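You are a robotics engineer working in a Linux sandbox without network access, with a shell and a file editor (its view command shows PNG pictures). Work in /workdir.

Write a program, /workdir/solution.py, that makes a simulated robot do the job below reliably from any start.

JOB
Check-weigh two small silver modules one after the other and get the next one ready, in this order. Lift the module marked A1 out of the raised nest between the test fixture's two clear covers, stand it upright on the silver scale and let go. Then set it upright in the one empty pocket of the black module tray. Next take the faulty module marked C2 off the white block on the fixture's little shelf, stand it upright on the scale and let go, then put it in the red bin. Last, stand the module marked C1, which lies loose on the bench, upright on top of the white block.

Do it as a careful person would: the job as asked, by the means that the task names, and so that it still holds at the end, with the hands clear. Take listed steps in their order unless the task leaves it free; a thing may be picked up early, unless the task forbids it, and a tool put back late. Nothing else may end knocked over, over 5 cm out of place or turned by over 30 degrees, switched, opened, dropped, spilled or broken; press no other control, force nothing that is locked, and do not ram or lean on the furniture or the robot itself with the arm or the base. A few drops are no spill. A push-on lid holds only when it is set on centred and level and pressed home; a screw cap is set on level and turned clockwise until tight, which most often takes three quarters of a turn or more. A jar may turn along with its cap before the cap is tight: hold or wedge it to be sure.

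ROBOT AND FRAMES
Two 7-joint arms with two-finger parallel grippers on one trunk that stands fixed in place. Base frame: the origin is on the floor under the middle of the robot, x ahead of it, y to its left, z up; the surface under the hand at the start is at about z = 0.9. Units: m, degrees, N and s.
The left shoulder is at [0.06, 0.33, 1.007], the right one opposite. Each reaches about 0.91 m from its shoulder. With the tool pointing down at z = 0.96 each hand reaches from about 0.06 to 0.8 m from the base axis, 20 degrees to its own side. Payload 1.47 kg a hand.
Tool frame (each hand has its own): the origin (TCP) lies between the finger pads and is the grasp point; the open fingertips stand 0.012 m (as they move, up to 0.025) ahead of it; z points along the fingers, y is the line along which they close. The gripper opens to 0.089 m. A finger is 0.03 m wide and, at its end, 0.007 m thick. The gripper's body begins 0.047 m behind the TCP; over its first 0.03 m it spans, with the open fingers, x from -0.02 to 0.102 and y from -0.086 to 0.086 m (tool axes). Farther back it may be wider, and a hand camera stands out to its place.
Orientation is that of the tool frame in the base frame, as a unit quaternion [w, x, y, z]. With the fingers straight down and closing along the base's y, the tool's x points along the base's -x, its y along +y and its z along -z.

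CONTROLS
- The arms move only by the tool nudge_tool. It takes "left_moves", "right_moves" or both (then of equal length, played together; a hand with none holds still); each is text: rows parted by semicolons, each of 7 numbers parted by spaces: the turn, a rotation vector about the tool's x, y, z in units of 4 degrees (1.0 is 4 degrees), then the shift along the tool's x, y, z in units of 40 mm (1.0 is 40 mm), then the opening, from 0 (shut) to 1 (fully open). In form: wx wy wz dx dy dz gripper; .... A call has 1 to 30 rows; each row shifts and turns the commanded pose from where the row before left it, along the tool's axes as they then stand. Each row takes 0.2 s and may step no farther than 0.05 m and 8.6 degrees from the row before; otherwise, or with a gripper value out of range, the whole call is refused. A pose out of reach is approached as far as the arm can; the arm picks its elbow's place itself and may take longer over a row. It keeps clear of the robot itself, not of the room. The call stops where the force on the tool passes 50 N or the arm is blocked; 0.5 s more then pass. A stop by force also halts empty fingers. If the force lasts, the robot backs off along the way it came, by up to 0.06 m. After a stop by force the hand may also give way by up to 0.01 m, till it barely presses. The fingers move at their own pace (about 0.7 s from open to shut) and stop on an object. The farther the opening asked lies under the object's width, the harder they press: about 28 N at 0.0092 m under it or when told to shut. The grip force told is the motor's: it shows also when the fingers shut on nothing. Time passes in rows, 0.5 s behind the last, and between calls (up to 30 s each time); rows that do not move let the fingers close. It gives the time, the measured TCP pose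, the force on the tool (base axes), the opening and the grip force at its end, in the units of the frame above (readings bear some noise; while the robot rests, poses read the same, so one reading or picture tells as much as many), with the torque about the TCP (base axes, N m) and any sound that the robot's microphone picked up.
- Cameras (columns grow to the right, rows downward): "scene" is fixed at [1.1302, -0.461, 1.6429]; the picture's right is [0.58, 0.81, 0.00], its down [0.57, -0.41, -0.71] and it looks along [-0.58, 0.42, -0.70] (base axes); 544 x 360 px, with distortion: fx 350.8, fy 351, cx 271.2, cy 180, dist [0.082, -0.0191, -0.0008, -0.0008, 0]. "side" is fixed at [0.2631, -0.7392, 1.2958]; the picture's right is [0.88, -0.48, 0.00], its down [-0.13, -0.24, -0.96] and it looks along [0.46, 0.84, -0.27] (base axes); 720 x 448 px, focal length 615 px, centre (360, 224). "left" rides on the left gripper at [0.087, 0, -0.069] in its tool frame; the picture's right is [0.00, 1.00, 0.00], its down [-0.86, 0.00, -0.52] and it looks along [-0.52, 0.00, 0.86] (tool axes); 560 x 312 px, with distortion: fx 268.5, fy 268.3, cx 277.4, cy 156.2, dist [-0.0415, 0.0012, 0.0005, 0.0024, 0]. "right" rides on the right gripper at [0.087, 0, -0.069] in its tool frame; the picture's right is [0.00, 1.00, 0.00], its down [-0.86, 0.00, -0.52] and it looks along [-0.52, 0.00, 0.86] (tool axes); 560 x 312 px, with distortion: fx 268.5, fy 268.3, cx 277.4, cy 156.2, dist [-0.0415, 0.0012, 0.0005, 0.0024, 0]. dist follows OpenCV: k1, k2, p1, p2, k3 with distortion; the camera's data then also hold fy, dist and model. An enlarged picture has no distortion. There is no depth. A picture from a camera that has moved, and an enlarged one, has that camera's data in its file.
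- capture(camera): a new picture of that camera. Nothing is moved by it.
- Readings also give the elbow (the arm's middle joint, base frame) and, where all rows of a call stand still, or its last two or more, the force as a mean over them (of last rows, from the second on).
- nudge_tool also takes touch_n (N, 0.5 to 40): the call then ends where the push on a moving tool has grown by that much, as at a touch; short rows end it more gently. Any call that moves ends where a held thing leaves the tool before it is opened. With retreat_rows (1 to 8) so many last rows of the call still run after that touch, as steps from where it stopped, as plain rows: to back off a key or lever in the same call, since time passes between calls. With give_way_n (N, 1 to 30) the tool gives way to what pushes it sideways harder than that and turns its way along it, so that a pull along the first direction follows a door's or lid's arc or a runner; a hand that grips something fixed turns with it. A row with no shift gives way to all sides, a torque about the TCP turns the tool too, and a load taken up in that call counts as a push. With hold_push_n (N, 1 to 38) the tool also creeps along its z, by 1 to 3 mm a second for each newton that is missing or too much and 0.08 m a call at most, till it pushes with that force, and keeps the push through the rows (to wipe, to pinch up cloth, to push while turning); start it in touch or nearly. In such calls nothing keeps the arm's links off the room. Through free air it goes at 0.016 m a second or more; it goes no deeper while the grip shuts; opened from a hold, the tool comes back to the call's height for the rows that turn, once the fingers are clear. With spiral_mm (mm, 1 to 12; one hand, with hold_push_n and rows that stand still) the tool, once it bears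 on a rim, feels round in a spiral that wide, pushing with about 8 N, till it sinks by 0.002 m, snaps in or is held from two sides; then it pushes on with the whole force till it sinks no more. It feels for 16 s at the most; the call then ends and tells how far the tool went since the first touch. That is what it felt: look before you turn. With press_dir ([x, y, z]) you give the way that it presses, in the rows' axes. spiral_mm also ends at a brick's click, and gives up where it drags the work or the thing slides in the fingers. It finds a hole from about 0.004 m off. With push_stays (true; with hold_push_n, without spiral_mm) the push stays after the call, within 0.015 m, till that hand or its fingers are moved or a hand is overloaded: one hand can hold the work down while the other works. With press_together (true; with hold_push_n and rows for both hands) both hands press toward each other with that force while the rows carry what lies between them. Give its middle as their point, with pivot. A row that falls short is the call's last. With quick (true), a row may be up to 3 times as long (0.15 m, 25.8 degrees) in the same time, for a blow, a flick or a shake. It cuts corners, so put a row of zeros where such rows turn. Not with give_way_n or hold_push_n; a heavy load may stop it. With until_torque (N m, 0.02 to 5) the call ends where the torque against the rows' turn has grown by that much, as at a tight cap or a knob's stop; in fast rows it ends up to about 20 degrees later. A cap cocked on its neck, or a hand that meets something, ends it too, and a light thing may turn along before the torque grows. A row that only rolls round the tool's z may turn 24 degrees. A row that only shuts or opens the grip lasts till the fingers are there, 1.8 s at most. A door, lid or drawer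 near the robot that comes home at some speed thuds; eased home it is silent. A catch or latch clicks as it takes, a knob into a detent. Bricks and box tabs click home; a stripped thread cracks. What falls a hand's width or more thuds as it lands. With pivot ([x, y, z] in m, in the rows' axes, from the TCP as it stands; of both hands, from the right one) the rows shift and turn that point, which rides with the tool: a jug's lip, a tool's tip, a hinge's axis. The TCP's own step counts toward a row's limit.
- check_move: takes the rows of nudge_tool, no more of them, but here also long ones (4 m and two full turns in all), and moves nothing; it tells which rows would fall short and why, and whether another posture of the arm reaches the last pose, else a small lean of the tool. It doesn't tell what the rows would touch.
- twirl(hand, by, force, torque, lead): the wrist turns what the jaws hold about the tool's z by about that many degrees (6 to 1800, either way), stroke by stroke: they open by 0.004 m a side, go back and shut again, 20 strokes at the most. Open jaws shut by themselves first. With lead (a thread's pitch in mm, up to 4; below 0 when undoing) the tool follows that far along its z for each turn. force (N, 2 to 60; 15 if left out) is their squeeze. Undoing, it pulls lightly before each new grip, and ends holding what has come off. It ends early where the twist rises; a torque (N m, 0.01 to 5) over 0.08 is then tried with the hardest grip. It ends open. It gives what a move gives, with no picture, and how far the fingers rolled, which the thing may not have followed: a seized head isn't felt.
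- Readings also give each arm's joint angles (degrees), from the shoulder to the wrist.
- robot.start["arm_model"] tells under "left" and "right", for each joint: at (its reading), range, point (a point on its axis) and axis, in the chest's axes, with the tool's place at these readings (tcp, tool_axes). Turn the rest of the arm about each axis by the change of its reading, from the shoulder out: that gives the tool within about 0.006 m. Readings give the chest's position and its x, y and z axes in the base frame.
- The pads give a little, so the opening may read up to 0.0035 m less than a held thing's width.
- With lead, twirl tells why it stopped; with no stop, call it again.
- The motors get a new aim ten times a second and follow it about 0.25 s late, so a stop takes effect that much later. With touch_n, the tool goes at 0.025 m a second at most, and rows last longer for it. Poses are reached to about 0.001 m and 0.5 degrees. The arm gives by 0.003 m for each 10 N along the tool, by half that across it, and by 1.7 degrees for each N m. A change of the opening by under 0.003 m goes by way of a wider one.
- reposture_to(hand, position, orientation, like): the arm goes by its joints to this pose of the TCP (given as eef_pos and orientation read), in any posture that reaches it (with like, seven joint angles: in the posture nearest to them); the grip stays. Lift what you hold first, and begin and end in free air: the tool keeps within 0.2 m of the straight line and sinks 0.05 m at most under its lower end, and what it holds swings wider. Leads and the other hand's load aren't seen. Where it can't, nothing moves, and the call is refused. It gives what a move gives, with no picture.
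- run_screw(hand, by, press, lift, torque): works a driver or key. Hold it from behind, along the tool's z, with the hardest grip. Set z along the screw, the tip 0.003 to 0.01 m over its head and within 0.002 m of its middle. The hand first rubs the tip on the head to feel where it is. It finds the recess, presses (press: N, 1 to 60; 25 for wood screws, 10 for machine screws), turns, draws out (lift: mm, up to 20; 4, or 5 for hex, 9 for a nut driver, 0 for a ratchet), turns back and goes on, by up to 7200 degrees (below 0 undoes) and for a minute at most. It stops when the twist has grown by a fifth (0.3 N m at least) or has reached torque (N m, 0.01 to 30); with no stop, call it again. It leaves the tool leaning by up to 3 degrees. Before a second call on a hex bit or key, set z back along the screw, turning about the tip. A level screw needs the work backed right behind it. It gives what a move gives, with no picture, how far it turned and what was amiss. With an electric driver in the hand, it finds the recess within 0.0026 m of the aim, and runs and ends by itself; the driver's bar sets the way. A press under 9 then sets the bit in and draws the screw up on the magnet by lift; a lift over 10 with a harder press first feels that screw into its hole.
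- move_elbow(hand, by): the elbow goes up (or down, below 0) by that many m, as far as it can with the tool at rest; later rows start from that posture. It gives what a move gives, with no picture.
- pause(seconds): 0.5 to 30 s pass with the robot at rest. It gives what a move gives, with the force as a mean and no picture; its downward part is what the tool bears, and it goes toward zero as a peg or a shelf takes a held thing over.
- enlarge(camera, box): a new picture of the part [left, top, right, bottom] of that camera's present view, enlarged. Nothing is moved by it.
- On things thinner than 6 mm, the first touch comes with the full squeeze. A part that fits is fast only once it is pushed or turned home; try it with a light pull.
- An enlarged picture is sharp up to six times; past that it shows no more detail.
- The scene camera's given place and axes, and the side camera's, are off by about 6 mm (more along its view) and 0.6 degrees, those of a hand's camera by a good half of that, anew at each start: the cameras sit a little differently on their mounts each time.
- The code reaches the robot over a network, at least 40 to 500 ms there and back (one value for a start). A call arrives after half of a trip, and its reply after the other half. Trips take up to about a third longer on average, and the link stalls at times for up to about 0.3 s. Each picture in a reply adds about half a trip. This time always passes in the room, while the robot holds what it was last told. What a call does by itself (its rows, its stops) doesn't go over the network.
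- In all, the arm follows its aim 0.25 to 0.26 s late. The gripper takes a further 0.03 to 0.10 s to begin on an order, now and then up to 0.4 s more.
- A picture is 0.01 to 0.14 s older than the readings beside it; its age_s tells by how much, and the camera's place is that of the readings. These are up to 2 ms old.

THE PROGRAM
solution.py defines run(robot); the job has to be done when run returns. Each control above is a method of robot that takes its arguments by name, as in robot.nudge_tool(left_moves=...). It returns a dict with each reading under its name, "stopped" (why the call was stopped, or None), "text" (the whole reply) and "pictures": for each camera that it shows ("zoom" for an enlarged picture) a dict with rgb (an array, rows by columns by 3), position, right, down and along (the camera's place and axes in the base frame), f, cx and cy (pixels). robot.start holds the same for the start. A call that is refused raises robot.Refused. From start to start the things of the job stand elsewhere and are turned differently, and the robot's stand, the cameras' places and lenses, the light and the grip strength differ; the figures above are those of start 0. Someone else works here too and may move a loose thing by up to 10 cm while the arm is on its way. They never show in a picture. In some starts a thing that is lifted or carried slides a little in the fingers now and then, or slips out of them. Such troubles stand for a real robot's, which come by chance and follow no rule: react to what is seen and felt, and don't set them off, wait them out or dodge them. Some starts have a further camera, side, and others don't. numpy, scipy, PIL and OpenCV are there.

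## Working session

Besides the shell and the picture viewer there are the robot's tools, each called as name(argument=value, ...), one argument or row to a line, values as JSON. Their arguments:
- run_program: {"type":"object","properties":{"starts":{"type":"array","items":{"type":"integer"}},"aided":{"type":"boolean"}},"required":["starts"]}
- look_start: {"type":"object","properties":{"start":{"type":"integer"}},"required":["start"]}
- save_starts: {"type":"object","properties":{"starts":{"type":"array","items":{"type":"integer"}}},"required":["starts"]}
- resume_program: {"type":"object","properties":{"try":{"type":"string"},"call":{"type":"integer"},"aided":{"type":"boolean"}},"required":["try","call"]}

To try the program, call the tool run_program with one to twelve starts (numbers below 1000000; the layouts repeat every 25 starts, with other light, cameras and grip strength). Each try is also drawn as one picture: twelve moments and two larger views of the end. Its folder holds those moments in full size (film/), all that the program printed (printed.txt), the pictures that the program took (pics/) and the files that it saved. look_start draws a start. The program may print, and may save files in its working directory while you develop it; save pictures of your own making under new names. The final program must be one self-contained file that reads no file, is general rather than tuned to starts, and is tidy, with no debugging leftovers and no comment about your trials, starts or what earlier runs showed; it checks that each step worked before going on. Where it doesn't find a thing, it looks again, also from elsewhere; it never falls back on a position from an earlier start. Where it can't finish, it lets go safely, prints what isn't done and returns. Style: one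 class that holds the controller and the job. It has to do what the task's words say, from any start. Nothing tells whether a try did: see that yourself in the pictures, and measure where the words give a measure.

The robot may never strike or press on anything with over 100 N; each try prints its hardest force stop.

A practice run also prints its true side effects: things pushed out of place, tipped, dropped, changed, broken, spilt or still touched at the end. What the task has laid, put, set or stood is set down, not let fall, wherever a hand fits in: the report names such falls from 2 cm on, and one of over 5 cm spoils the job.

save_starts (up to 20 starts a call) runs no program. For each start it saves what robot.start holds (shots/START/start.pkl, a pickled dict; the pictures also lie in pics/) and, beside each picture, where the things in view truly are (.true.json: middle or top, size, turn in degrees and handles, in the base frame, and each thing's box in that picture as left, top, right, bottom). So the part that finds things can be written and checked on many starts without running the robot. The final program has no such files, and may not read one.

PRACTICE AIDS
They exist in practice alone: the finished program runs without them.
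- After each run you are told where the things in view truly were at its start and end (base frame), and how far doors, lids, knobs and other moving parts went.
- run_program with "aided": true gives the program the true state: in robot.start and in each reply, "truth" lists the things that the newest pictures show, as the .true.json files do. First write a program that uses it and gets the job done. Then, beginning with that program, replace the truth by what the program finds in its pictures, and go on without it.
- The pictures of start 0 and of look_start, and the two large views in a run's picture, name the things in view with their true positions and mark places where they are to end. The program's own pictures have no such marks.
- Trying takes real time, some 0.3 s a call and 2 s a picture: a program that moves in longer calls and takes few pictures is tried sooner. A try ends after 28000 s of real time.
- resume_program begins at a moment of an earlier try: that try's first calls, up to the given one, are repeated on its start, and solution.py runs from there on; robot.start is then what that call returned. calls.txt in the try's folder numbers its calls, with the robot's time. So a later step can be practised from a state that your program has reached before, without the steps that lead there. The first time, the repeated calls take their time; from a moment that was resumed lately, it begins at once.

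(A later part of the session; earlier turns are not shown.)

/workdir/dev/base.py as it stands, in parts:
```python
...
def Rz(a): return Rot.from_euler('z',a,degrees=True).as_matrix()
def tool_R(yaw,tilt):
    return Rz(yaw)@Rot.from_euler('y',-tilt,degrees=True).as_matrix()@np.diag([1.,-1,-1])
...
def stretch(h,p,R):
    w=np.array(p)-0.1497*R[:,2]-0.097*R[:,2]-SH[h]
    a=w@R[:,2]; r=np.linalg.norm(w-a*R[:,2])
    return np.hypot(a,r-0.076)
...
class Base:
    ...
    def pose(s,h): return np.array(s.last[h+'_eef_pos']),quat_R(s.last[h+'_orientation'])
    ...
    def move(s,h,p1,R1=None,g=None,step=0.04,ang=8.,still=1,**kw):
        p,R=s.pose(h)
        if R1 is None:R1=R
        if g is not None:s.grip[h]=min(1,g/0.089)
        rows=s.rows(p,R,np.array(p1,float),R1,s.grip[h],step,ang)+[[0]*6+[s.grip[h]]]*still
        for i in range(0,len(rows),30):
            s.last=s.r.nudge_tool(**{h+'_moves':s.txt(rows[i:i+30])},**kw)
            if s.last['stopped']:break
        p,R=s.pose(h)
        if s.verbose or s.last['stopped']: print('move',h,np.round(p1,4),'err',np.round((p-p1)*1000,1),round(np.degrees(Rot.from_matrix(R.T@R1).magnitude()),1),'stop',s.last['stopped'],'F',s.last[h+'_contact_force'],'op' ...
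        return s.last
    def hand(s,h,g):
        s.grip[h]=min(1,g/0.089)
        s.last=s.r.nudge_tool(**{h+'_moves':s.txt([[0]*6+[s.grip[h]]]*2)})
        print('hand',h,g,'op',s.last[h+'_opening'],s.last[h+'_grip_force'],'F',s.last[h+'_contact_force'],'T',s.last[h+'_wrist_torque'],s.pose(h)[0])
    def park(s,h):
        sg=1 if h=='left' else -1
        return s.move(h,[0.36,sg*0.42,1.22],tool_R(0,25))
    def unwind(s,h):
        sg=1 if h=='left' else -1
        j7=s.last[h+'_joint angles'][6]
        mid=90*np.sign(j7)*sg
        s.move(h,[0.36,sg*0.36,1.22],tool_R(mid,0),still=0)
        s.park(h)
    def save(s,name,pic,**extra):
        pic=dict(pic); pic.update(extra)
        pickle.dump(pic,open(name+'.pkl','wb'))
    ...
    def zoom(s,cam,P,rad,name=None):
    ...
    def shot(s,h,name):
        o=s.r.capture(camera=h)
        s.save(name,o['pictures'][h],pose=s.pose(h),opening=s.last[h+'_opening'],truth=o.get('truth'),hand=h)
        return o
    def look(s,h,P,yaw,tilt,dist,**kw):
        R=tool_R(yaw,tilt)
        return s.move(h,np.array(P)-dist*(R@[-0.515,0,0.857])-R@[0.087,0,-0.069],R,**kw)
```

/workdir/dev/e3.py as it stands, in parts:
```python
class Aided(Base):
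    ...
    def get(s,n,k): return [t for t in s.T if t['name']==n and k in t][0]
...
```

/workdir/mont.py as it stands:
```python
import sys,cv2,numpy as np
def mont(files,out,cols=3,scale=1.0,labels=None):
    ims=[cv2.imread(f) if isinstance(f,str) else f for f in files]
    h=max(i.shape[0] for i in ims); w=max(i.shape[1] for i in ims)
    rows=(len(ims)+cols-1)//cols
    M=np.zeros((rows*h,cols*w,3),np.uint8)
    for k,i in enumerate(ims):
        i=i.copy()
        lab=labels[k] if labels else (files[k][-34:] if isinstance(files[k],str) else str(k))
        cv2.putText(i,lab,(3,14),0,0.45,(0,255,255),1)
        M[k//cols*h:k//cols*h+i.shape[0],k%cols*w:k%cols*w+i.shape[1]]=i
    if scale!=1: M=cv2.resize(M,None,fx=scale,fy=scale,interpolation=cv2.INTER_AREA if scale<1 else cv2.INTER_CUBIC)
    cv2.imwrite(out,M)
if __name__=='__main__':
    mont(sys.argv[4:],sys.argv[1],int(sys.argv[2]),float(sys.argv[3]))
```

View /workdir/v/a.png

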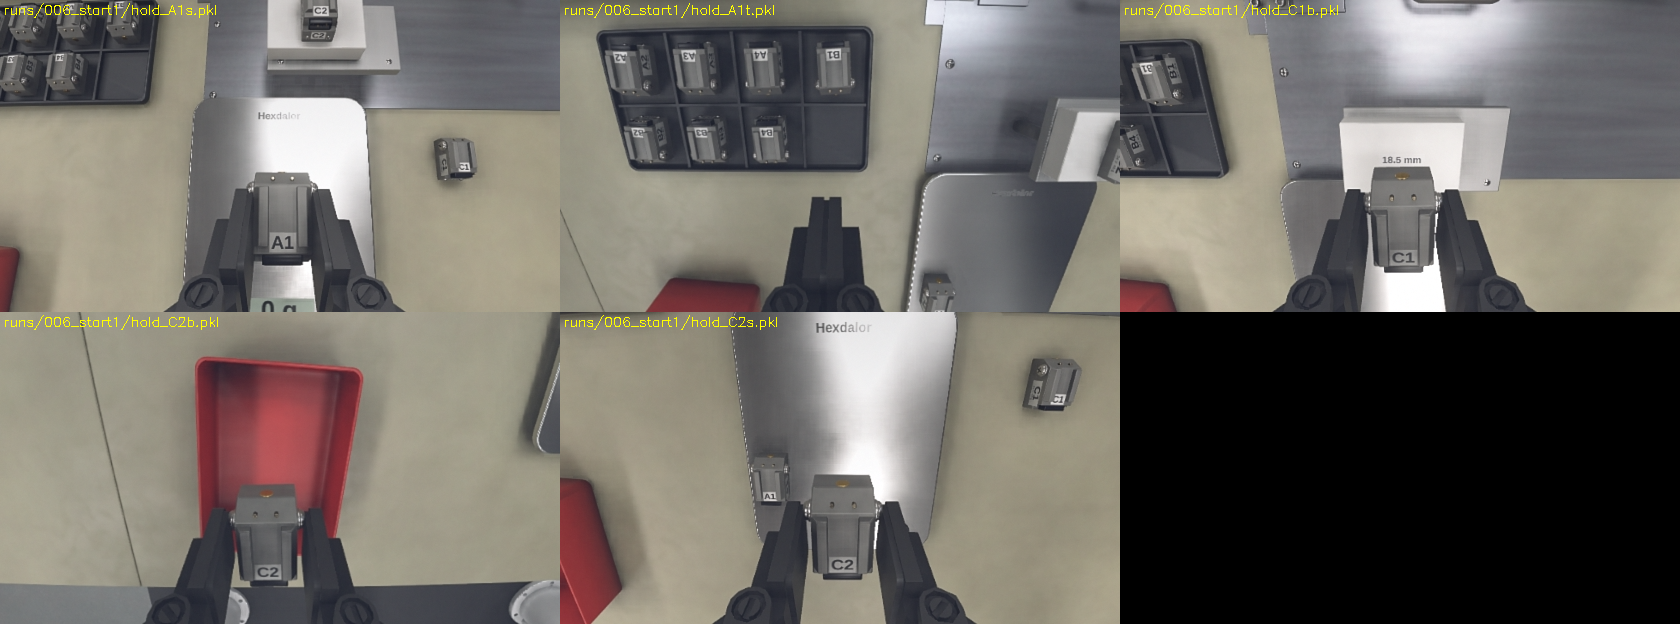

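```bash
cd /workdir; cat > cal.py <<'E'
import pickle,glob,cv2,numpy as np,itertools
from scipy.spatial.transform import Rotation as Rot
from scipy.optimize import least_squares
np.set_printoptions(precision=4,suppress=True,linewidth=200)
L=lambda f:pickle.load(open(f,'rb'))
def Kd(p): return np.array([[p['f'],0,p['cx']],[0,p.get('fy',p['f']),p['cy']],[0,0,1.]]),np.array(p.get('dist',np.zeros(5)),float)
def axes(p):
    C=np.stack([p['right'],p['down'],p['along']],1); u,_,v=np.linalg.svd(C); return u@v
def cam(p,e):
    C=axes(p); return p['position']+C@e[:3], C@Rot.from_rotvec(e[3:]).as_matrix()
def norm(p,uv):
    K,d=Kd(p); return cv2.undistortPoints(np.array(uv,float).reshape(-1,1,2),K,d).reshape(-1,2)
def tri(cams,xs):
    A=np.zeros((3,3));b=np.zeros(3)
    for (o,C),x in zip(cams,xs):
        d=C@np.r_[x,1];d/=np.linalg.norm(d);M=np.eye(3)-np.outer(d,d);A+=M;b+=M@o
    return np.linalg.solve(A,b)
def calib(pics,off=0.0):
    sift=cv2.SIFT_create(contrastThreshold=0.015,enable_precise_upscale=True)
    F=[]
    for p in pics:
        k,d=sift.detectAndCompute(cv2.cvtColor(p['rgb'],cv2.COLOR_RGB2GRAY),None)
        F.append((norm(p,np.array([q.pt for q in k])+off),d))
    M=[]
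    for i,j in itertools.combinations(range(len(pics)),2):
        if np.linalg.norm(pics[i]['position']-pics[j]['position'])<0.03: continue
        for a,b in cv2.BFMatcher().knnMatch(F[i][1],F[j][1],k=2):
            if a.distance<0.7*b.distance: M.append((i,j,*F[i][0][a.queryIdx],*F[j][0][a.trainIdx]))
    M=np.array(M); I=M[:,0].astype(int);J=M[:,1].astype(int)
    def res(e,sel):
        cs=[cam(p,e) for p in pics];O=np.array([c[0] for c in cs]);C=np.array([c[1] for c in cs])
        m=M[sel];i=I[sel];j=J[sel]
        a=np.einsum('nij,nj->ni',C[i],np.c_[m[:,2:4],np.ones(len(m))]);b=np.einsum('nij,nj->ni',C[j],np.c_[m[:,4:6],np.ones(len(m))])
        a/=np.linalg.norm(a,axis=1)[:,None];b/=np.linalg.norm(b,axis=1)[:,None]
        n=np.cross(a,b);nn=np.linalg.norm(n,axis=1)
        t=np.einsum('ni,ni->n',np.cross(O[j]-O[i],b),n)/nn**2
        z=(O[i]+a*t[:,None])[:,2]
        return np.einsum('ni,ni->n',O[j]-O[i],n)/nn*1000,z
    al=np.ones(len(M),bool);r,z=res(np.zeros(6),al);sel=(abs(r)<15)&(z>0.87)&(z<1.03)
    e=np.zeros(6)
    for sc in (2,0.5,0.2):
        s=least_squares(lambda e:res(e,sel)[0],e,loss='cauchy',f_scale=sc,x_scale=1e-3);e=s.x
    r,z=res(e,sel);print(sel.sum(),'median mm',np.median(abs(r)),'e',e[:3]*1000,np.degrees(e[3:]),'sd',np.sqrt(np.diag(np.linalg.inv(s.jac.T@s.jac)))*0.2*np.r_[[1000]*3,[57]*3])
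    return e
if __name__=='__main__':
    pics=[L(f) for f in sorted(glob.glob('d21/*.pkl')) if not f.startswith('d21/f_')]
    pics=[p for p in pics if p['hand']=='right']
    full=[p for p in pics if 'dist' in p]; z=[p for p in pics if 'dist' not in p]
    calib(full);calib(z);calib(full,0.5);calib(z,0.5)
    e=calib(pics); np.save('d21/e.npy',e)
    p=pics[0]; P,R=p['pose']; print(R.T@(p['position']-P), R.T@axes(p))
    for p in pics[::5]:
        P,R=p['pose']; print(R.T@(p['position']-P), (R.T@axes(p))[:,2])
E
python3 cal.py
```

```text
482 median mm 0.302445021904006 e [1.3501 0.7096 1.8869] [ 0.1477 -0.3503  0.0597] sd [0.0822 0.107  0.3347 0.0289 0.02   0.0543]
829 median mm 0.13483319159740642 e [0.9428 0.0723 1.1669] [ 0.049  -0.2952 -0.5684] sd [0.1936 0.3522 1.0634 0.1026 0.056  0.1604]
482 median mm 0.2945613859708254 e [1.2423 0.5673 1.1465] [ 0.2124 -0.4198  0.0043] sd [0.1131 0.105  0.2939 0.029  0.0308 0.0507]
829 median mm 0.13233899487118655 e [ 0.9231 -0.0007  1.1653] [ 0.0541 -0.3171 -0.4981] sd [0.1945 0.3514 1.0557 0.1024 0.0562 0.1607]
1829 median mm 0.21810298316566865 e [1.1801 0.2933 1.3927] [ 0.0934 -0.3528  0.0129] sd [0.0697 0.0957 0.3332 0.0277 0.0197 0.0417]
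[ 0.0865 -0.0009 -0.069 ] [[ 0.0012 -0.8567 -0.5159]
 [ 1.      0.0005  0.0015]
 [-0.001  -0.5159  0.8567]]
[ 0.0865 -0.0009 -0.069 ] [-0.5159  0.0015  0.8567]
[ 0.0863 -0.0007 -0.0689] [-0.519   0.0024  0.8547]
[ 0.087  -0.0004 -0.0691] [-0.5173  0.0001  0.8558]
[ 0.0862 -0.001  -0.0691] [-0.5181  0.0005  0.8553]
[ 0.0868 -0.0004 -0.069 ] [-0.5171  0.0003  0.8559]
[ 0.0862 -0.0009 -0.0691] [-0.5178  0.001   0.8555]
```

```bash
cd /workdir; cat > fitmod.py <<'E'
from cal import *
from mont import mont
from scipy.ndimage import map_coordinates
e=np.load('d21/e.npy')
pics=[L(f'd21/c1_{k}.pkl') for k in (0,1,2,3,4,5,7,8,9,10)]
P0=dict(w=13,xf=-19.7,xr=19.7,h=24.5,xs=-15.7,hs=13,xc=14,hc=15,cw=8.6,cx=-20.2,c0=14,c1=22,l0=-15,l1=-6.5,lw=5.7,r0=-12,r1=13,ri=6.3,ro=10.3,rh=27.5,
 s0=-17,s1=3,sz0=5,sz1=17,fw=5.5,fz0=3,fz1=11,px=542,py=-220,yaw=0,sx=11.7,sz=17.5,sr=4.2)
def model(q):
    g=type('o',(),q);E=[]
    def poly(pts,n,closed=True,pol=0,name=''):
        for i in range(len(pts)-(0 if closed else 1)): E.append((np.array(pts[i],float),np.array(pts[(i+1)%len(pts)],float),np.array(n,float),name))
    for s in (1,-1):
        y=s*g.w
        poly([(g.xf,y,0),(g.xr,y,0),(g.xr,y,g.hc),(g.xc,y,g.h),(g.xs,y,g.h),(g.xs,y,g.hs),(g.xf,y,g.hs)],(0,s,0))
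        poly([(g.xc,y,g.h),(g.xs,y,g.h)],(0,0,1),False)
        poly([(g.xc,y,g.h),(g.xr,y,g.hc)],(1,0,.6),False)
        poly([(g.xr,y,0),(g.xr,y,g.hc)],(1,0,0),False)
        poly([(g.xf,y,0),(g.xf,y,g.hs)],(-1,0,0),False)
        poly([(g.s0,y,g.sz0),(g.s1,y,g.sz0),(g.s1,y,g.sz1),(g.s0,y,g.sz1)],(0,s,0))
        poly([(g.r0,s*g.ri,g.rh),(g.r1,s*g.ri,g.rh),(g.r1,s*g.ro,g.rh),(g.r0,s*g.ro,g.rh)],(0,0,1))
        poly([(g.sx+g.sr*np.cos(a),y*1.03,g.sz+g.sr*np.sin(a)) for a in np.linspace(0,2*np.pi,9)[:-1]],(0,s,0))
        poly([(g.cx,s*g.cw,g.c1),(g.xs,s*g.cw,g.c1)],(0,0,1),False)
    poly([(g.l0,-g.lw,g.h),(g.l1,-g.lw,g.h),(g.l1,g.lw,g.h),(g.l0,g.lw,g.h)],(0,0,1))
    poly([(g.xf,-g.fw,g.fz0),(g.xf,g.fw,g.fz0),(g.xf,g.fw,g.fz1),(g.xf,-g.fw,g.fz1)],(-1,0,0))
    poly([(g.cx,-g.cw,g.c0),(g.cx,g.cw,g.c0),(g.cx,g.cw,g.c1),(g.cx,-g.cw,g.c1)],(-1,0,0))
    for x,z,n,w in ((g.cx,g.c1,(0,0,1),g.cw),(g.xs,g.h,(0,0,1),g.w),(g.xc,g.h,(0,0,1),g.w),(g.xr,g.hc,(1,0,.6),g.w),(g.xr,0,(1,0,0),g.w),(g.xf,0,(-1,0,0),g.w)):
        poly([(x,-w,z),(x,w,z)],n,False)
    R=Rot.from_euler('z',g.yaw,degrees=True).as_matrix();t=np.array([g.px,g.py,900])
    return [((R@a+t)/1000,(R@b+t)/1000,R@n) for a,b,n,_ in E]
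def proj(p,X):
    o,C=cam(p,e);x=(X-o)@C;return x[...,:2]/x[...,2:]*p['f']+[p['cx'],p['cy']]
def pts(q,p,vis=None):
    E=model(q);o,_=cam(p,e)
    if vis is None: vis=[i for i,(a,b,n) in enumerate(E) if (o-a)@n/np.linalg.norm(o-a)/np.linalg.norm(n)>0.12]
    A=proj(p,np.array([E[i][0] for i in vis]));B=proj(p,np.array([E[i][1] for i in vis]))
    t=np.linspace(.15,.85,6)[None,:,None];U=A[:,None]*(1-t)+B[:,None]*t
    d=B-A;d/=np.linalg.norm(d,axis=1)[:,None]+1e-9
    return U.reshape(-1,2),np.repeat(np.c_[-d[:,1],d[:,0]],6,0),vis,A,B
def draw(q):
    ims=[]
    for p in pics[:9]:
        im=cv2.resize(cv2.cvtColor(p['rgb'],cv2.COLOR_RGB2BGR),None,fx=1.7,fy=1.7,interpolation=cv2.INTER_CUBIC)
        _,_,_,A,B=pts(q,p)
        for a,b in zip(A,B): cv2.line(im,tuple((((a+.5)*1.7-.5)*16).astype(int)),tuple((((b+.5)*1.7-.5)*16).astype(int)),(0,0,255),1,cv2.LINE_AA,4)
        ims.append(im[20:510,230:720])
    mont(ims,'v/a.png',3)
q=dict(P0);keys=list(q)
for rng in (9,7,5,4,3,3):
    obs=[]
    for p in pics:
        lab=cv2.GaussianBlur(cv2.cvtColor(p['rgb'],cv2.COLOR_RGB2LAB).astype(np.float32),(0,0),0.8)*[1,2,2]
        U,N,vis,_,_=pts(q,p);s=np.arange(-rng,rng+.1,.25)
        X=U[:,None]+s[None,:,None]*N[:,None]
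        pr=np.stack([map_coordinates(lab[...,c],[X[...,1],X[...,0]],order=1) for c in range(3)],-1)
        g=np.linalg.norm(np.gradient(pr,axis=1),axis=2)*4;k=g.argmax(1)
        obs.append((U+s[k][:,None]*N,N,np.sqrt(np.minimum(g.max(1),15)/15),vis))
    def res(x):
        qq=dict(zip(keys,x));r=[((pts(qq,p,o[3])[0]-o[0])*o[1]).sum(1)*o[2] for p,o in zip(pics,obs)]
        return np.r_[np.concatenate(r),0.1*(x-np.array([P0[k] for k in keys])),20*(qq['xr']+qq['cx'])]
    q=dict(zip(keys,least_squares(res,[q[k] for k in keys],loss='cauchy',f_scale=1.,max_nfev=12).x))
print({k:round(float(v),1) for k,v in q.items()});draw(q)
E
python3 fitmod.py
```

```text
{'w': 12.6, 'xf': -19.6, 'xr': 20.0, 'h': 23.1, 'xs': -14.6, 'hs': 14.9, 'xc': 13.6, 'hc': 12.5, 'cw': 8.4, 'cx': -20.0, 'c0': 14.8, 'c1': 21.5, 'l0': -14.4, 'l1': -6.3, 'lw': 5.5, 'r0': -11.4, 'r1': 12.5, 'ri': 6.1, 'ro': 9.7, 'rh': 26.7, 's0': -16.9, 's1': 3.2, 'sz0': 7.0, 'sz1': 17.3, 'fw': 5.5, 'fz0': 8.6, 'fz1': 8.6, 'px': 542.2, 'py': -219.8, 'yaw': -0.0, 'sx': 12.1, 'sz': 18.0, 'sr': 2.4}
```

View /workdir/v/a.png

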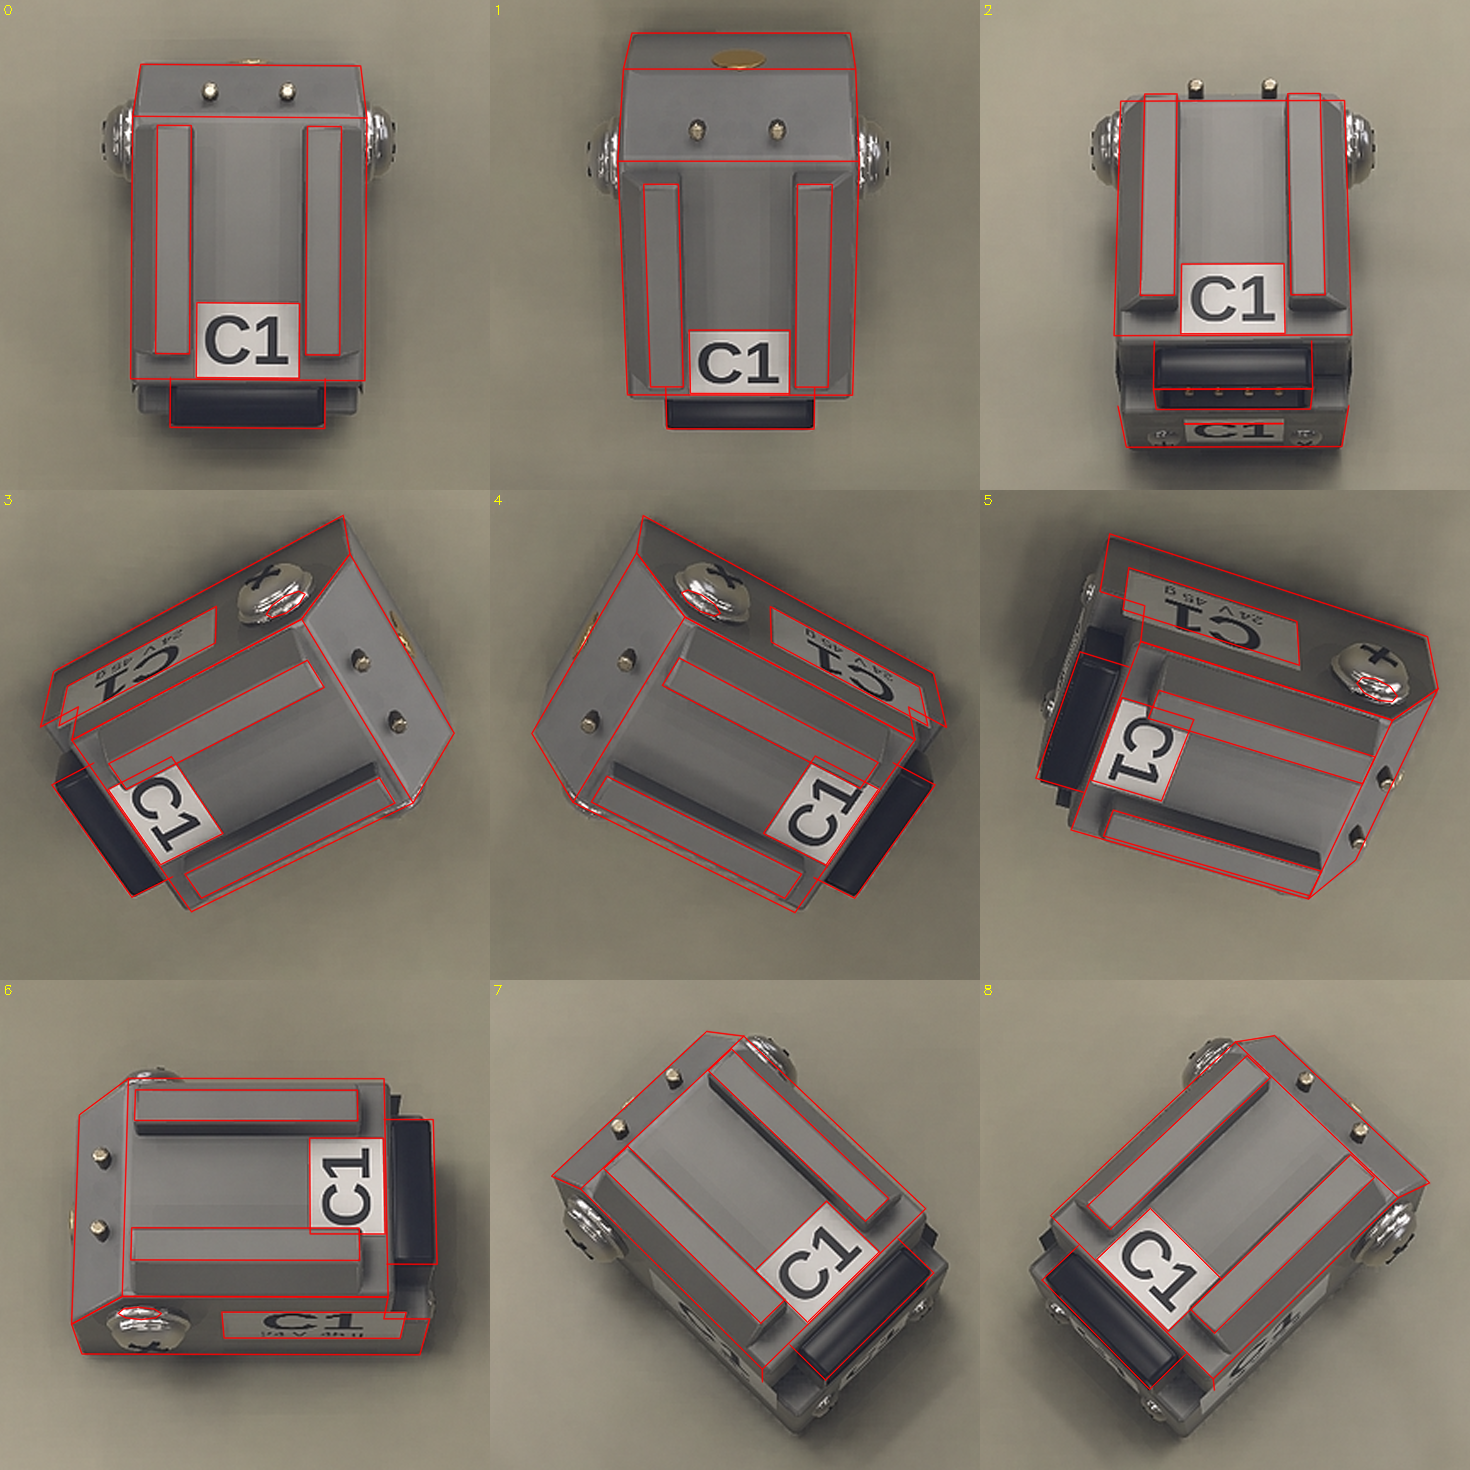

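```bash
cd /workdir; cat > dev/e3.py <<'E'
def corner_x(tilt,zc,rear):
    c,s=np.cos(np.radians(tilt)),np.sin(np.radians(tilt))
    sx=-0.0117 if rear else 0.0117
    for x in (np.arange(-0.012,0.02,0.0005) if rear else np.arange(0,-0.04,-0.0005)):
        a=(sx-x)*c+(0.0155-zc)*s; b=-(sx-x)*s+(0.0155-zc)*c
        if np.hypot(max(-a,a-0.03,0),max(-b,0))>0.006: return x
class Aided(Base):
    def snap(s,h,tag):
        s.n+=1
        s.T=s.shot(h,'p%02d_%s'%(s.n,tag))['truth']
        now={(t['name'],i):np.array(t.get('centre',t.get('top'))) for i,t in enumerate(s.T[:7])}
        for k in now:
            if k in getattr(s,'was',{}) and k[1]!=s.held and np.linalg.norm(now[k]-s.was[k])>0.004: print('   MOVED',k,s.was[k],'->',now[k],s.T[k[1]].get('yaw'),s.T[k[1]].get('tilt'),'at',tag,s.pose(h)[0])
        s.was=now
    held=None
    def mods(s): return [t for t in s.T if t['name']=='small silver module']
    def get(s,n,k): return [t for t in s.T if t['name']==n and k in t][0]
    def tilt_for(s,h,pts,lo=12):
        for t in range(lo,60,1):
            if all(stretch(h,p,tool_R(y,t))<0.632 for p,y in pts): return t
        return 60
    def inhand(s,h,i,tag):
        s.snap(h,tag); m=s.mods()[i]; p,R=s.pose(h)
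        print('   IN',tag,np.round(R.T@(np.array(m['centre'])-p)*1000,1),m['centre'],m['yaw'],m['tilt'],'op',s.last[h+'_opening'],s.last[h+'_grip_force'],'t',s.last['clock'],np.round(s.last[h+'_joint angles']).astype(int))
        return m
    def transfer(s,h,i,dst,tag,zc,lo=12,zs=1.06):
      for attempt in range(3):
        m=s.mods()[i]; c=np.array(m['centre'])
        if m['tilt']>10: return False
        head=lambda m:(m['yaw']-90+90)%180-90
        yaw=head(m); rear=abs((m['yaw']-90-yaw+180)%360-180)>90
        D,dyaw=dst()
        tilt=s.tilt_for(h,[(c+[0,0,.04],yaw),(D+[0,0,.07],dyaw)],lo)
        print('TRANSFER',tag,h,c,m['yaw'],m['tilt'],'->',D,'tilt',tilt,rear)
        xc=corner_x(tilt,zc,rear)
        def tcp(c,yaw): return c+Rz(yaw)@[xc,0,zc-0.014]-tool_R(yaw,tilt)@[-0.015,0,0.025]
        if attempt==0:
            s.look(h,c,0,max(31,tilt),0.27,g=0.05); s.snap(h,tag+'_look')
            m=s.mods()[i]; c=np.array(m['centre']); yaw=head(m)
        R=tool_R(yaw,tilt); p=tcp(c,yaw)
        s.move(h,p+[0,0,0.04],R,g=0.046); s.snap(h,tag+'_pre')
        if np.linalg.norm(s.mods()[i]['centre']-c)>0.002: continue
        s.move(h,p,R,step=0.005,touch_n=5); s.snap(h,tag+'_at')
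        if np.linalg.norm(s.mods()[i]['centre']-c)>0.002:
            s.move(h,p+[0,0,0.08],R); continue
        s.held=[0,3,5][i]
        s.hand(h,0)
        if s.last[h+'_opening']<0.015:
            s.held=None; s.move(h,p+[0,0,0.08],R,g=0.046); s.snap(h,tag+'_miss'); continue
        s.move(h,p+[0,0,0.03],R,step=0.008)
        s.inhand(h,i,tag+'_lift')
        s.move(h,[p[0]-0.02,p[1],zs],R)
        q=tcp(D+[0,0,0.014],dyaw)
        if not s.last['stopped']: s.move(h,[q[0],q[1],zs],tool_R(dyaw,tilt))
        m=s.inhand(h,i,tag+'_carry')
        if s.last[h+'_opening']<0.015 or s.last['stopped']:
            print('   LOST',m,s.last['text'][:200]); s.r.capture(camera='side'); s.look(h,m['centre'],0,35,0.27,g=0.089); s.snap(h,tag+'_lost'); s.zoom(h,s.mods()[i]['centre'],0.04,'lostzoom%d'%s.n); s.held=None; continue
        for k in range(3):
            D,dyaw=dst(); q=tcp(D+[0,0,0.014],dyaw)
            s.move(h,q+[0,0,0.008],tool_R(dyaw,tilt),step=0.02)
            s.inhand(h,i,tag+'_low')
            if np.linalg.norm(dst()[0]-D)<0.002: break
            s.move(h,[q[0],q[1],zs])
        s.move(h,q-[0,0,0.008],tool_R(dyaw,tilt),step=0.001,touch_n=3)
        s.hand(h,0.036)
        s.move(h,q+[0,0,0.05],tool_R(dyaw,tilt),step=0.02)
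        m=s.inhand(h,i,tag+'_after'); s.held=None
        s.move(h,[q[0]-0.03,q[1],1.1])
        return True
def run(robot):
    b=Aided(robot); b.verbose=False
    b.unwind('right'); b.unwind('left')
    for h,sg in (('right',-1),('left',1)):
        b.snap(h,'home'+h)
    for h,y in (('right',-0.16),('left',0.2)):
        b.look(h,[0.66,y,0.9],0,40,0.45); b.snap(h,'survey'+h)
        if h=='right': b.park(h)
    b.park('left')
    pan=lambda:(np.array(b.get('bench scale pan','top')['top'])-[0.01,0,0],0)
    pocket=lambda:(np.array(b.get('corner tray pocket','top')['top']),0)
    bin_=lambda:(np.array(b.get('red reject bin','top')['top']),0)
    block=lambda:(np.array(b.get('white setting block','centre')['centre'])+[0,0,0.009],0)
    for h,i,d,tag,zc,lo in (('right',0,pan,'A1s',.0078,35),('left',0,pocket,'A1t',.0085,12),('right',1,pan,'C2s',.004,12),('left',1,bin_,'C2b',.004,12),('right',2,block,'C1b',.004,12)):
        if not b.transfer(h,i,d,tag,zc,lo): print('GIVEUP'); return
        b.park(h); print('PARK',h,b.last[h+'_joint angles'])
E
sed -i "s/if s.verbose or s.last\['stopped'\]:/if s.verbose or (s.last['stopped'] and 'as much as was asked' not in s.last['stopped']) or (not s.last['stopped'] and np.linalg.norm(p-p1)>0.008):/; s/        print('hand',h,g/        if s.verbose: print('hand',h,g/" dev/base.py
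cat dev/base.py dev/e3.py > solution.py
```

```text
(no output)
```

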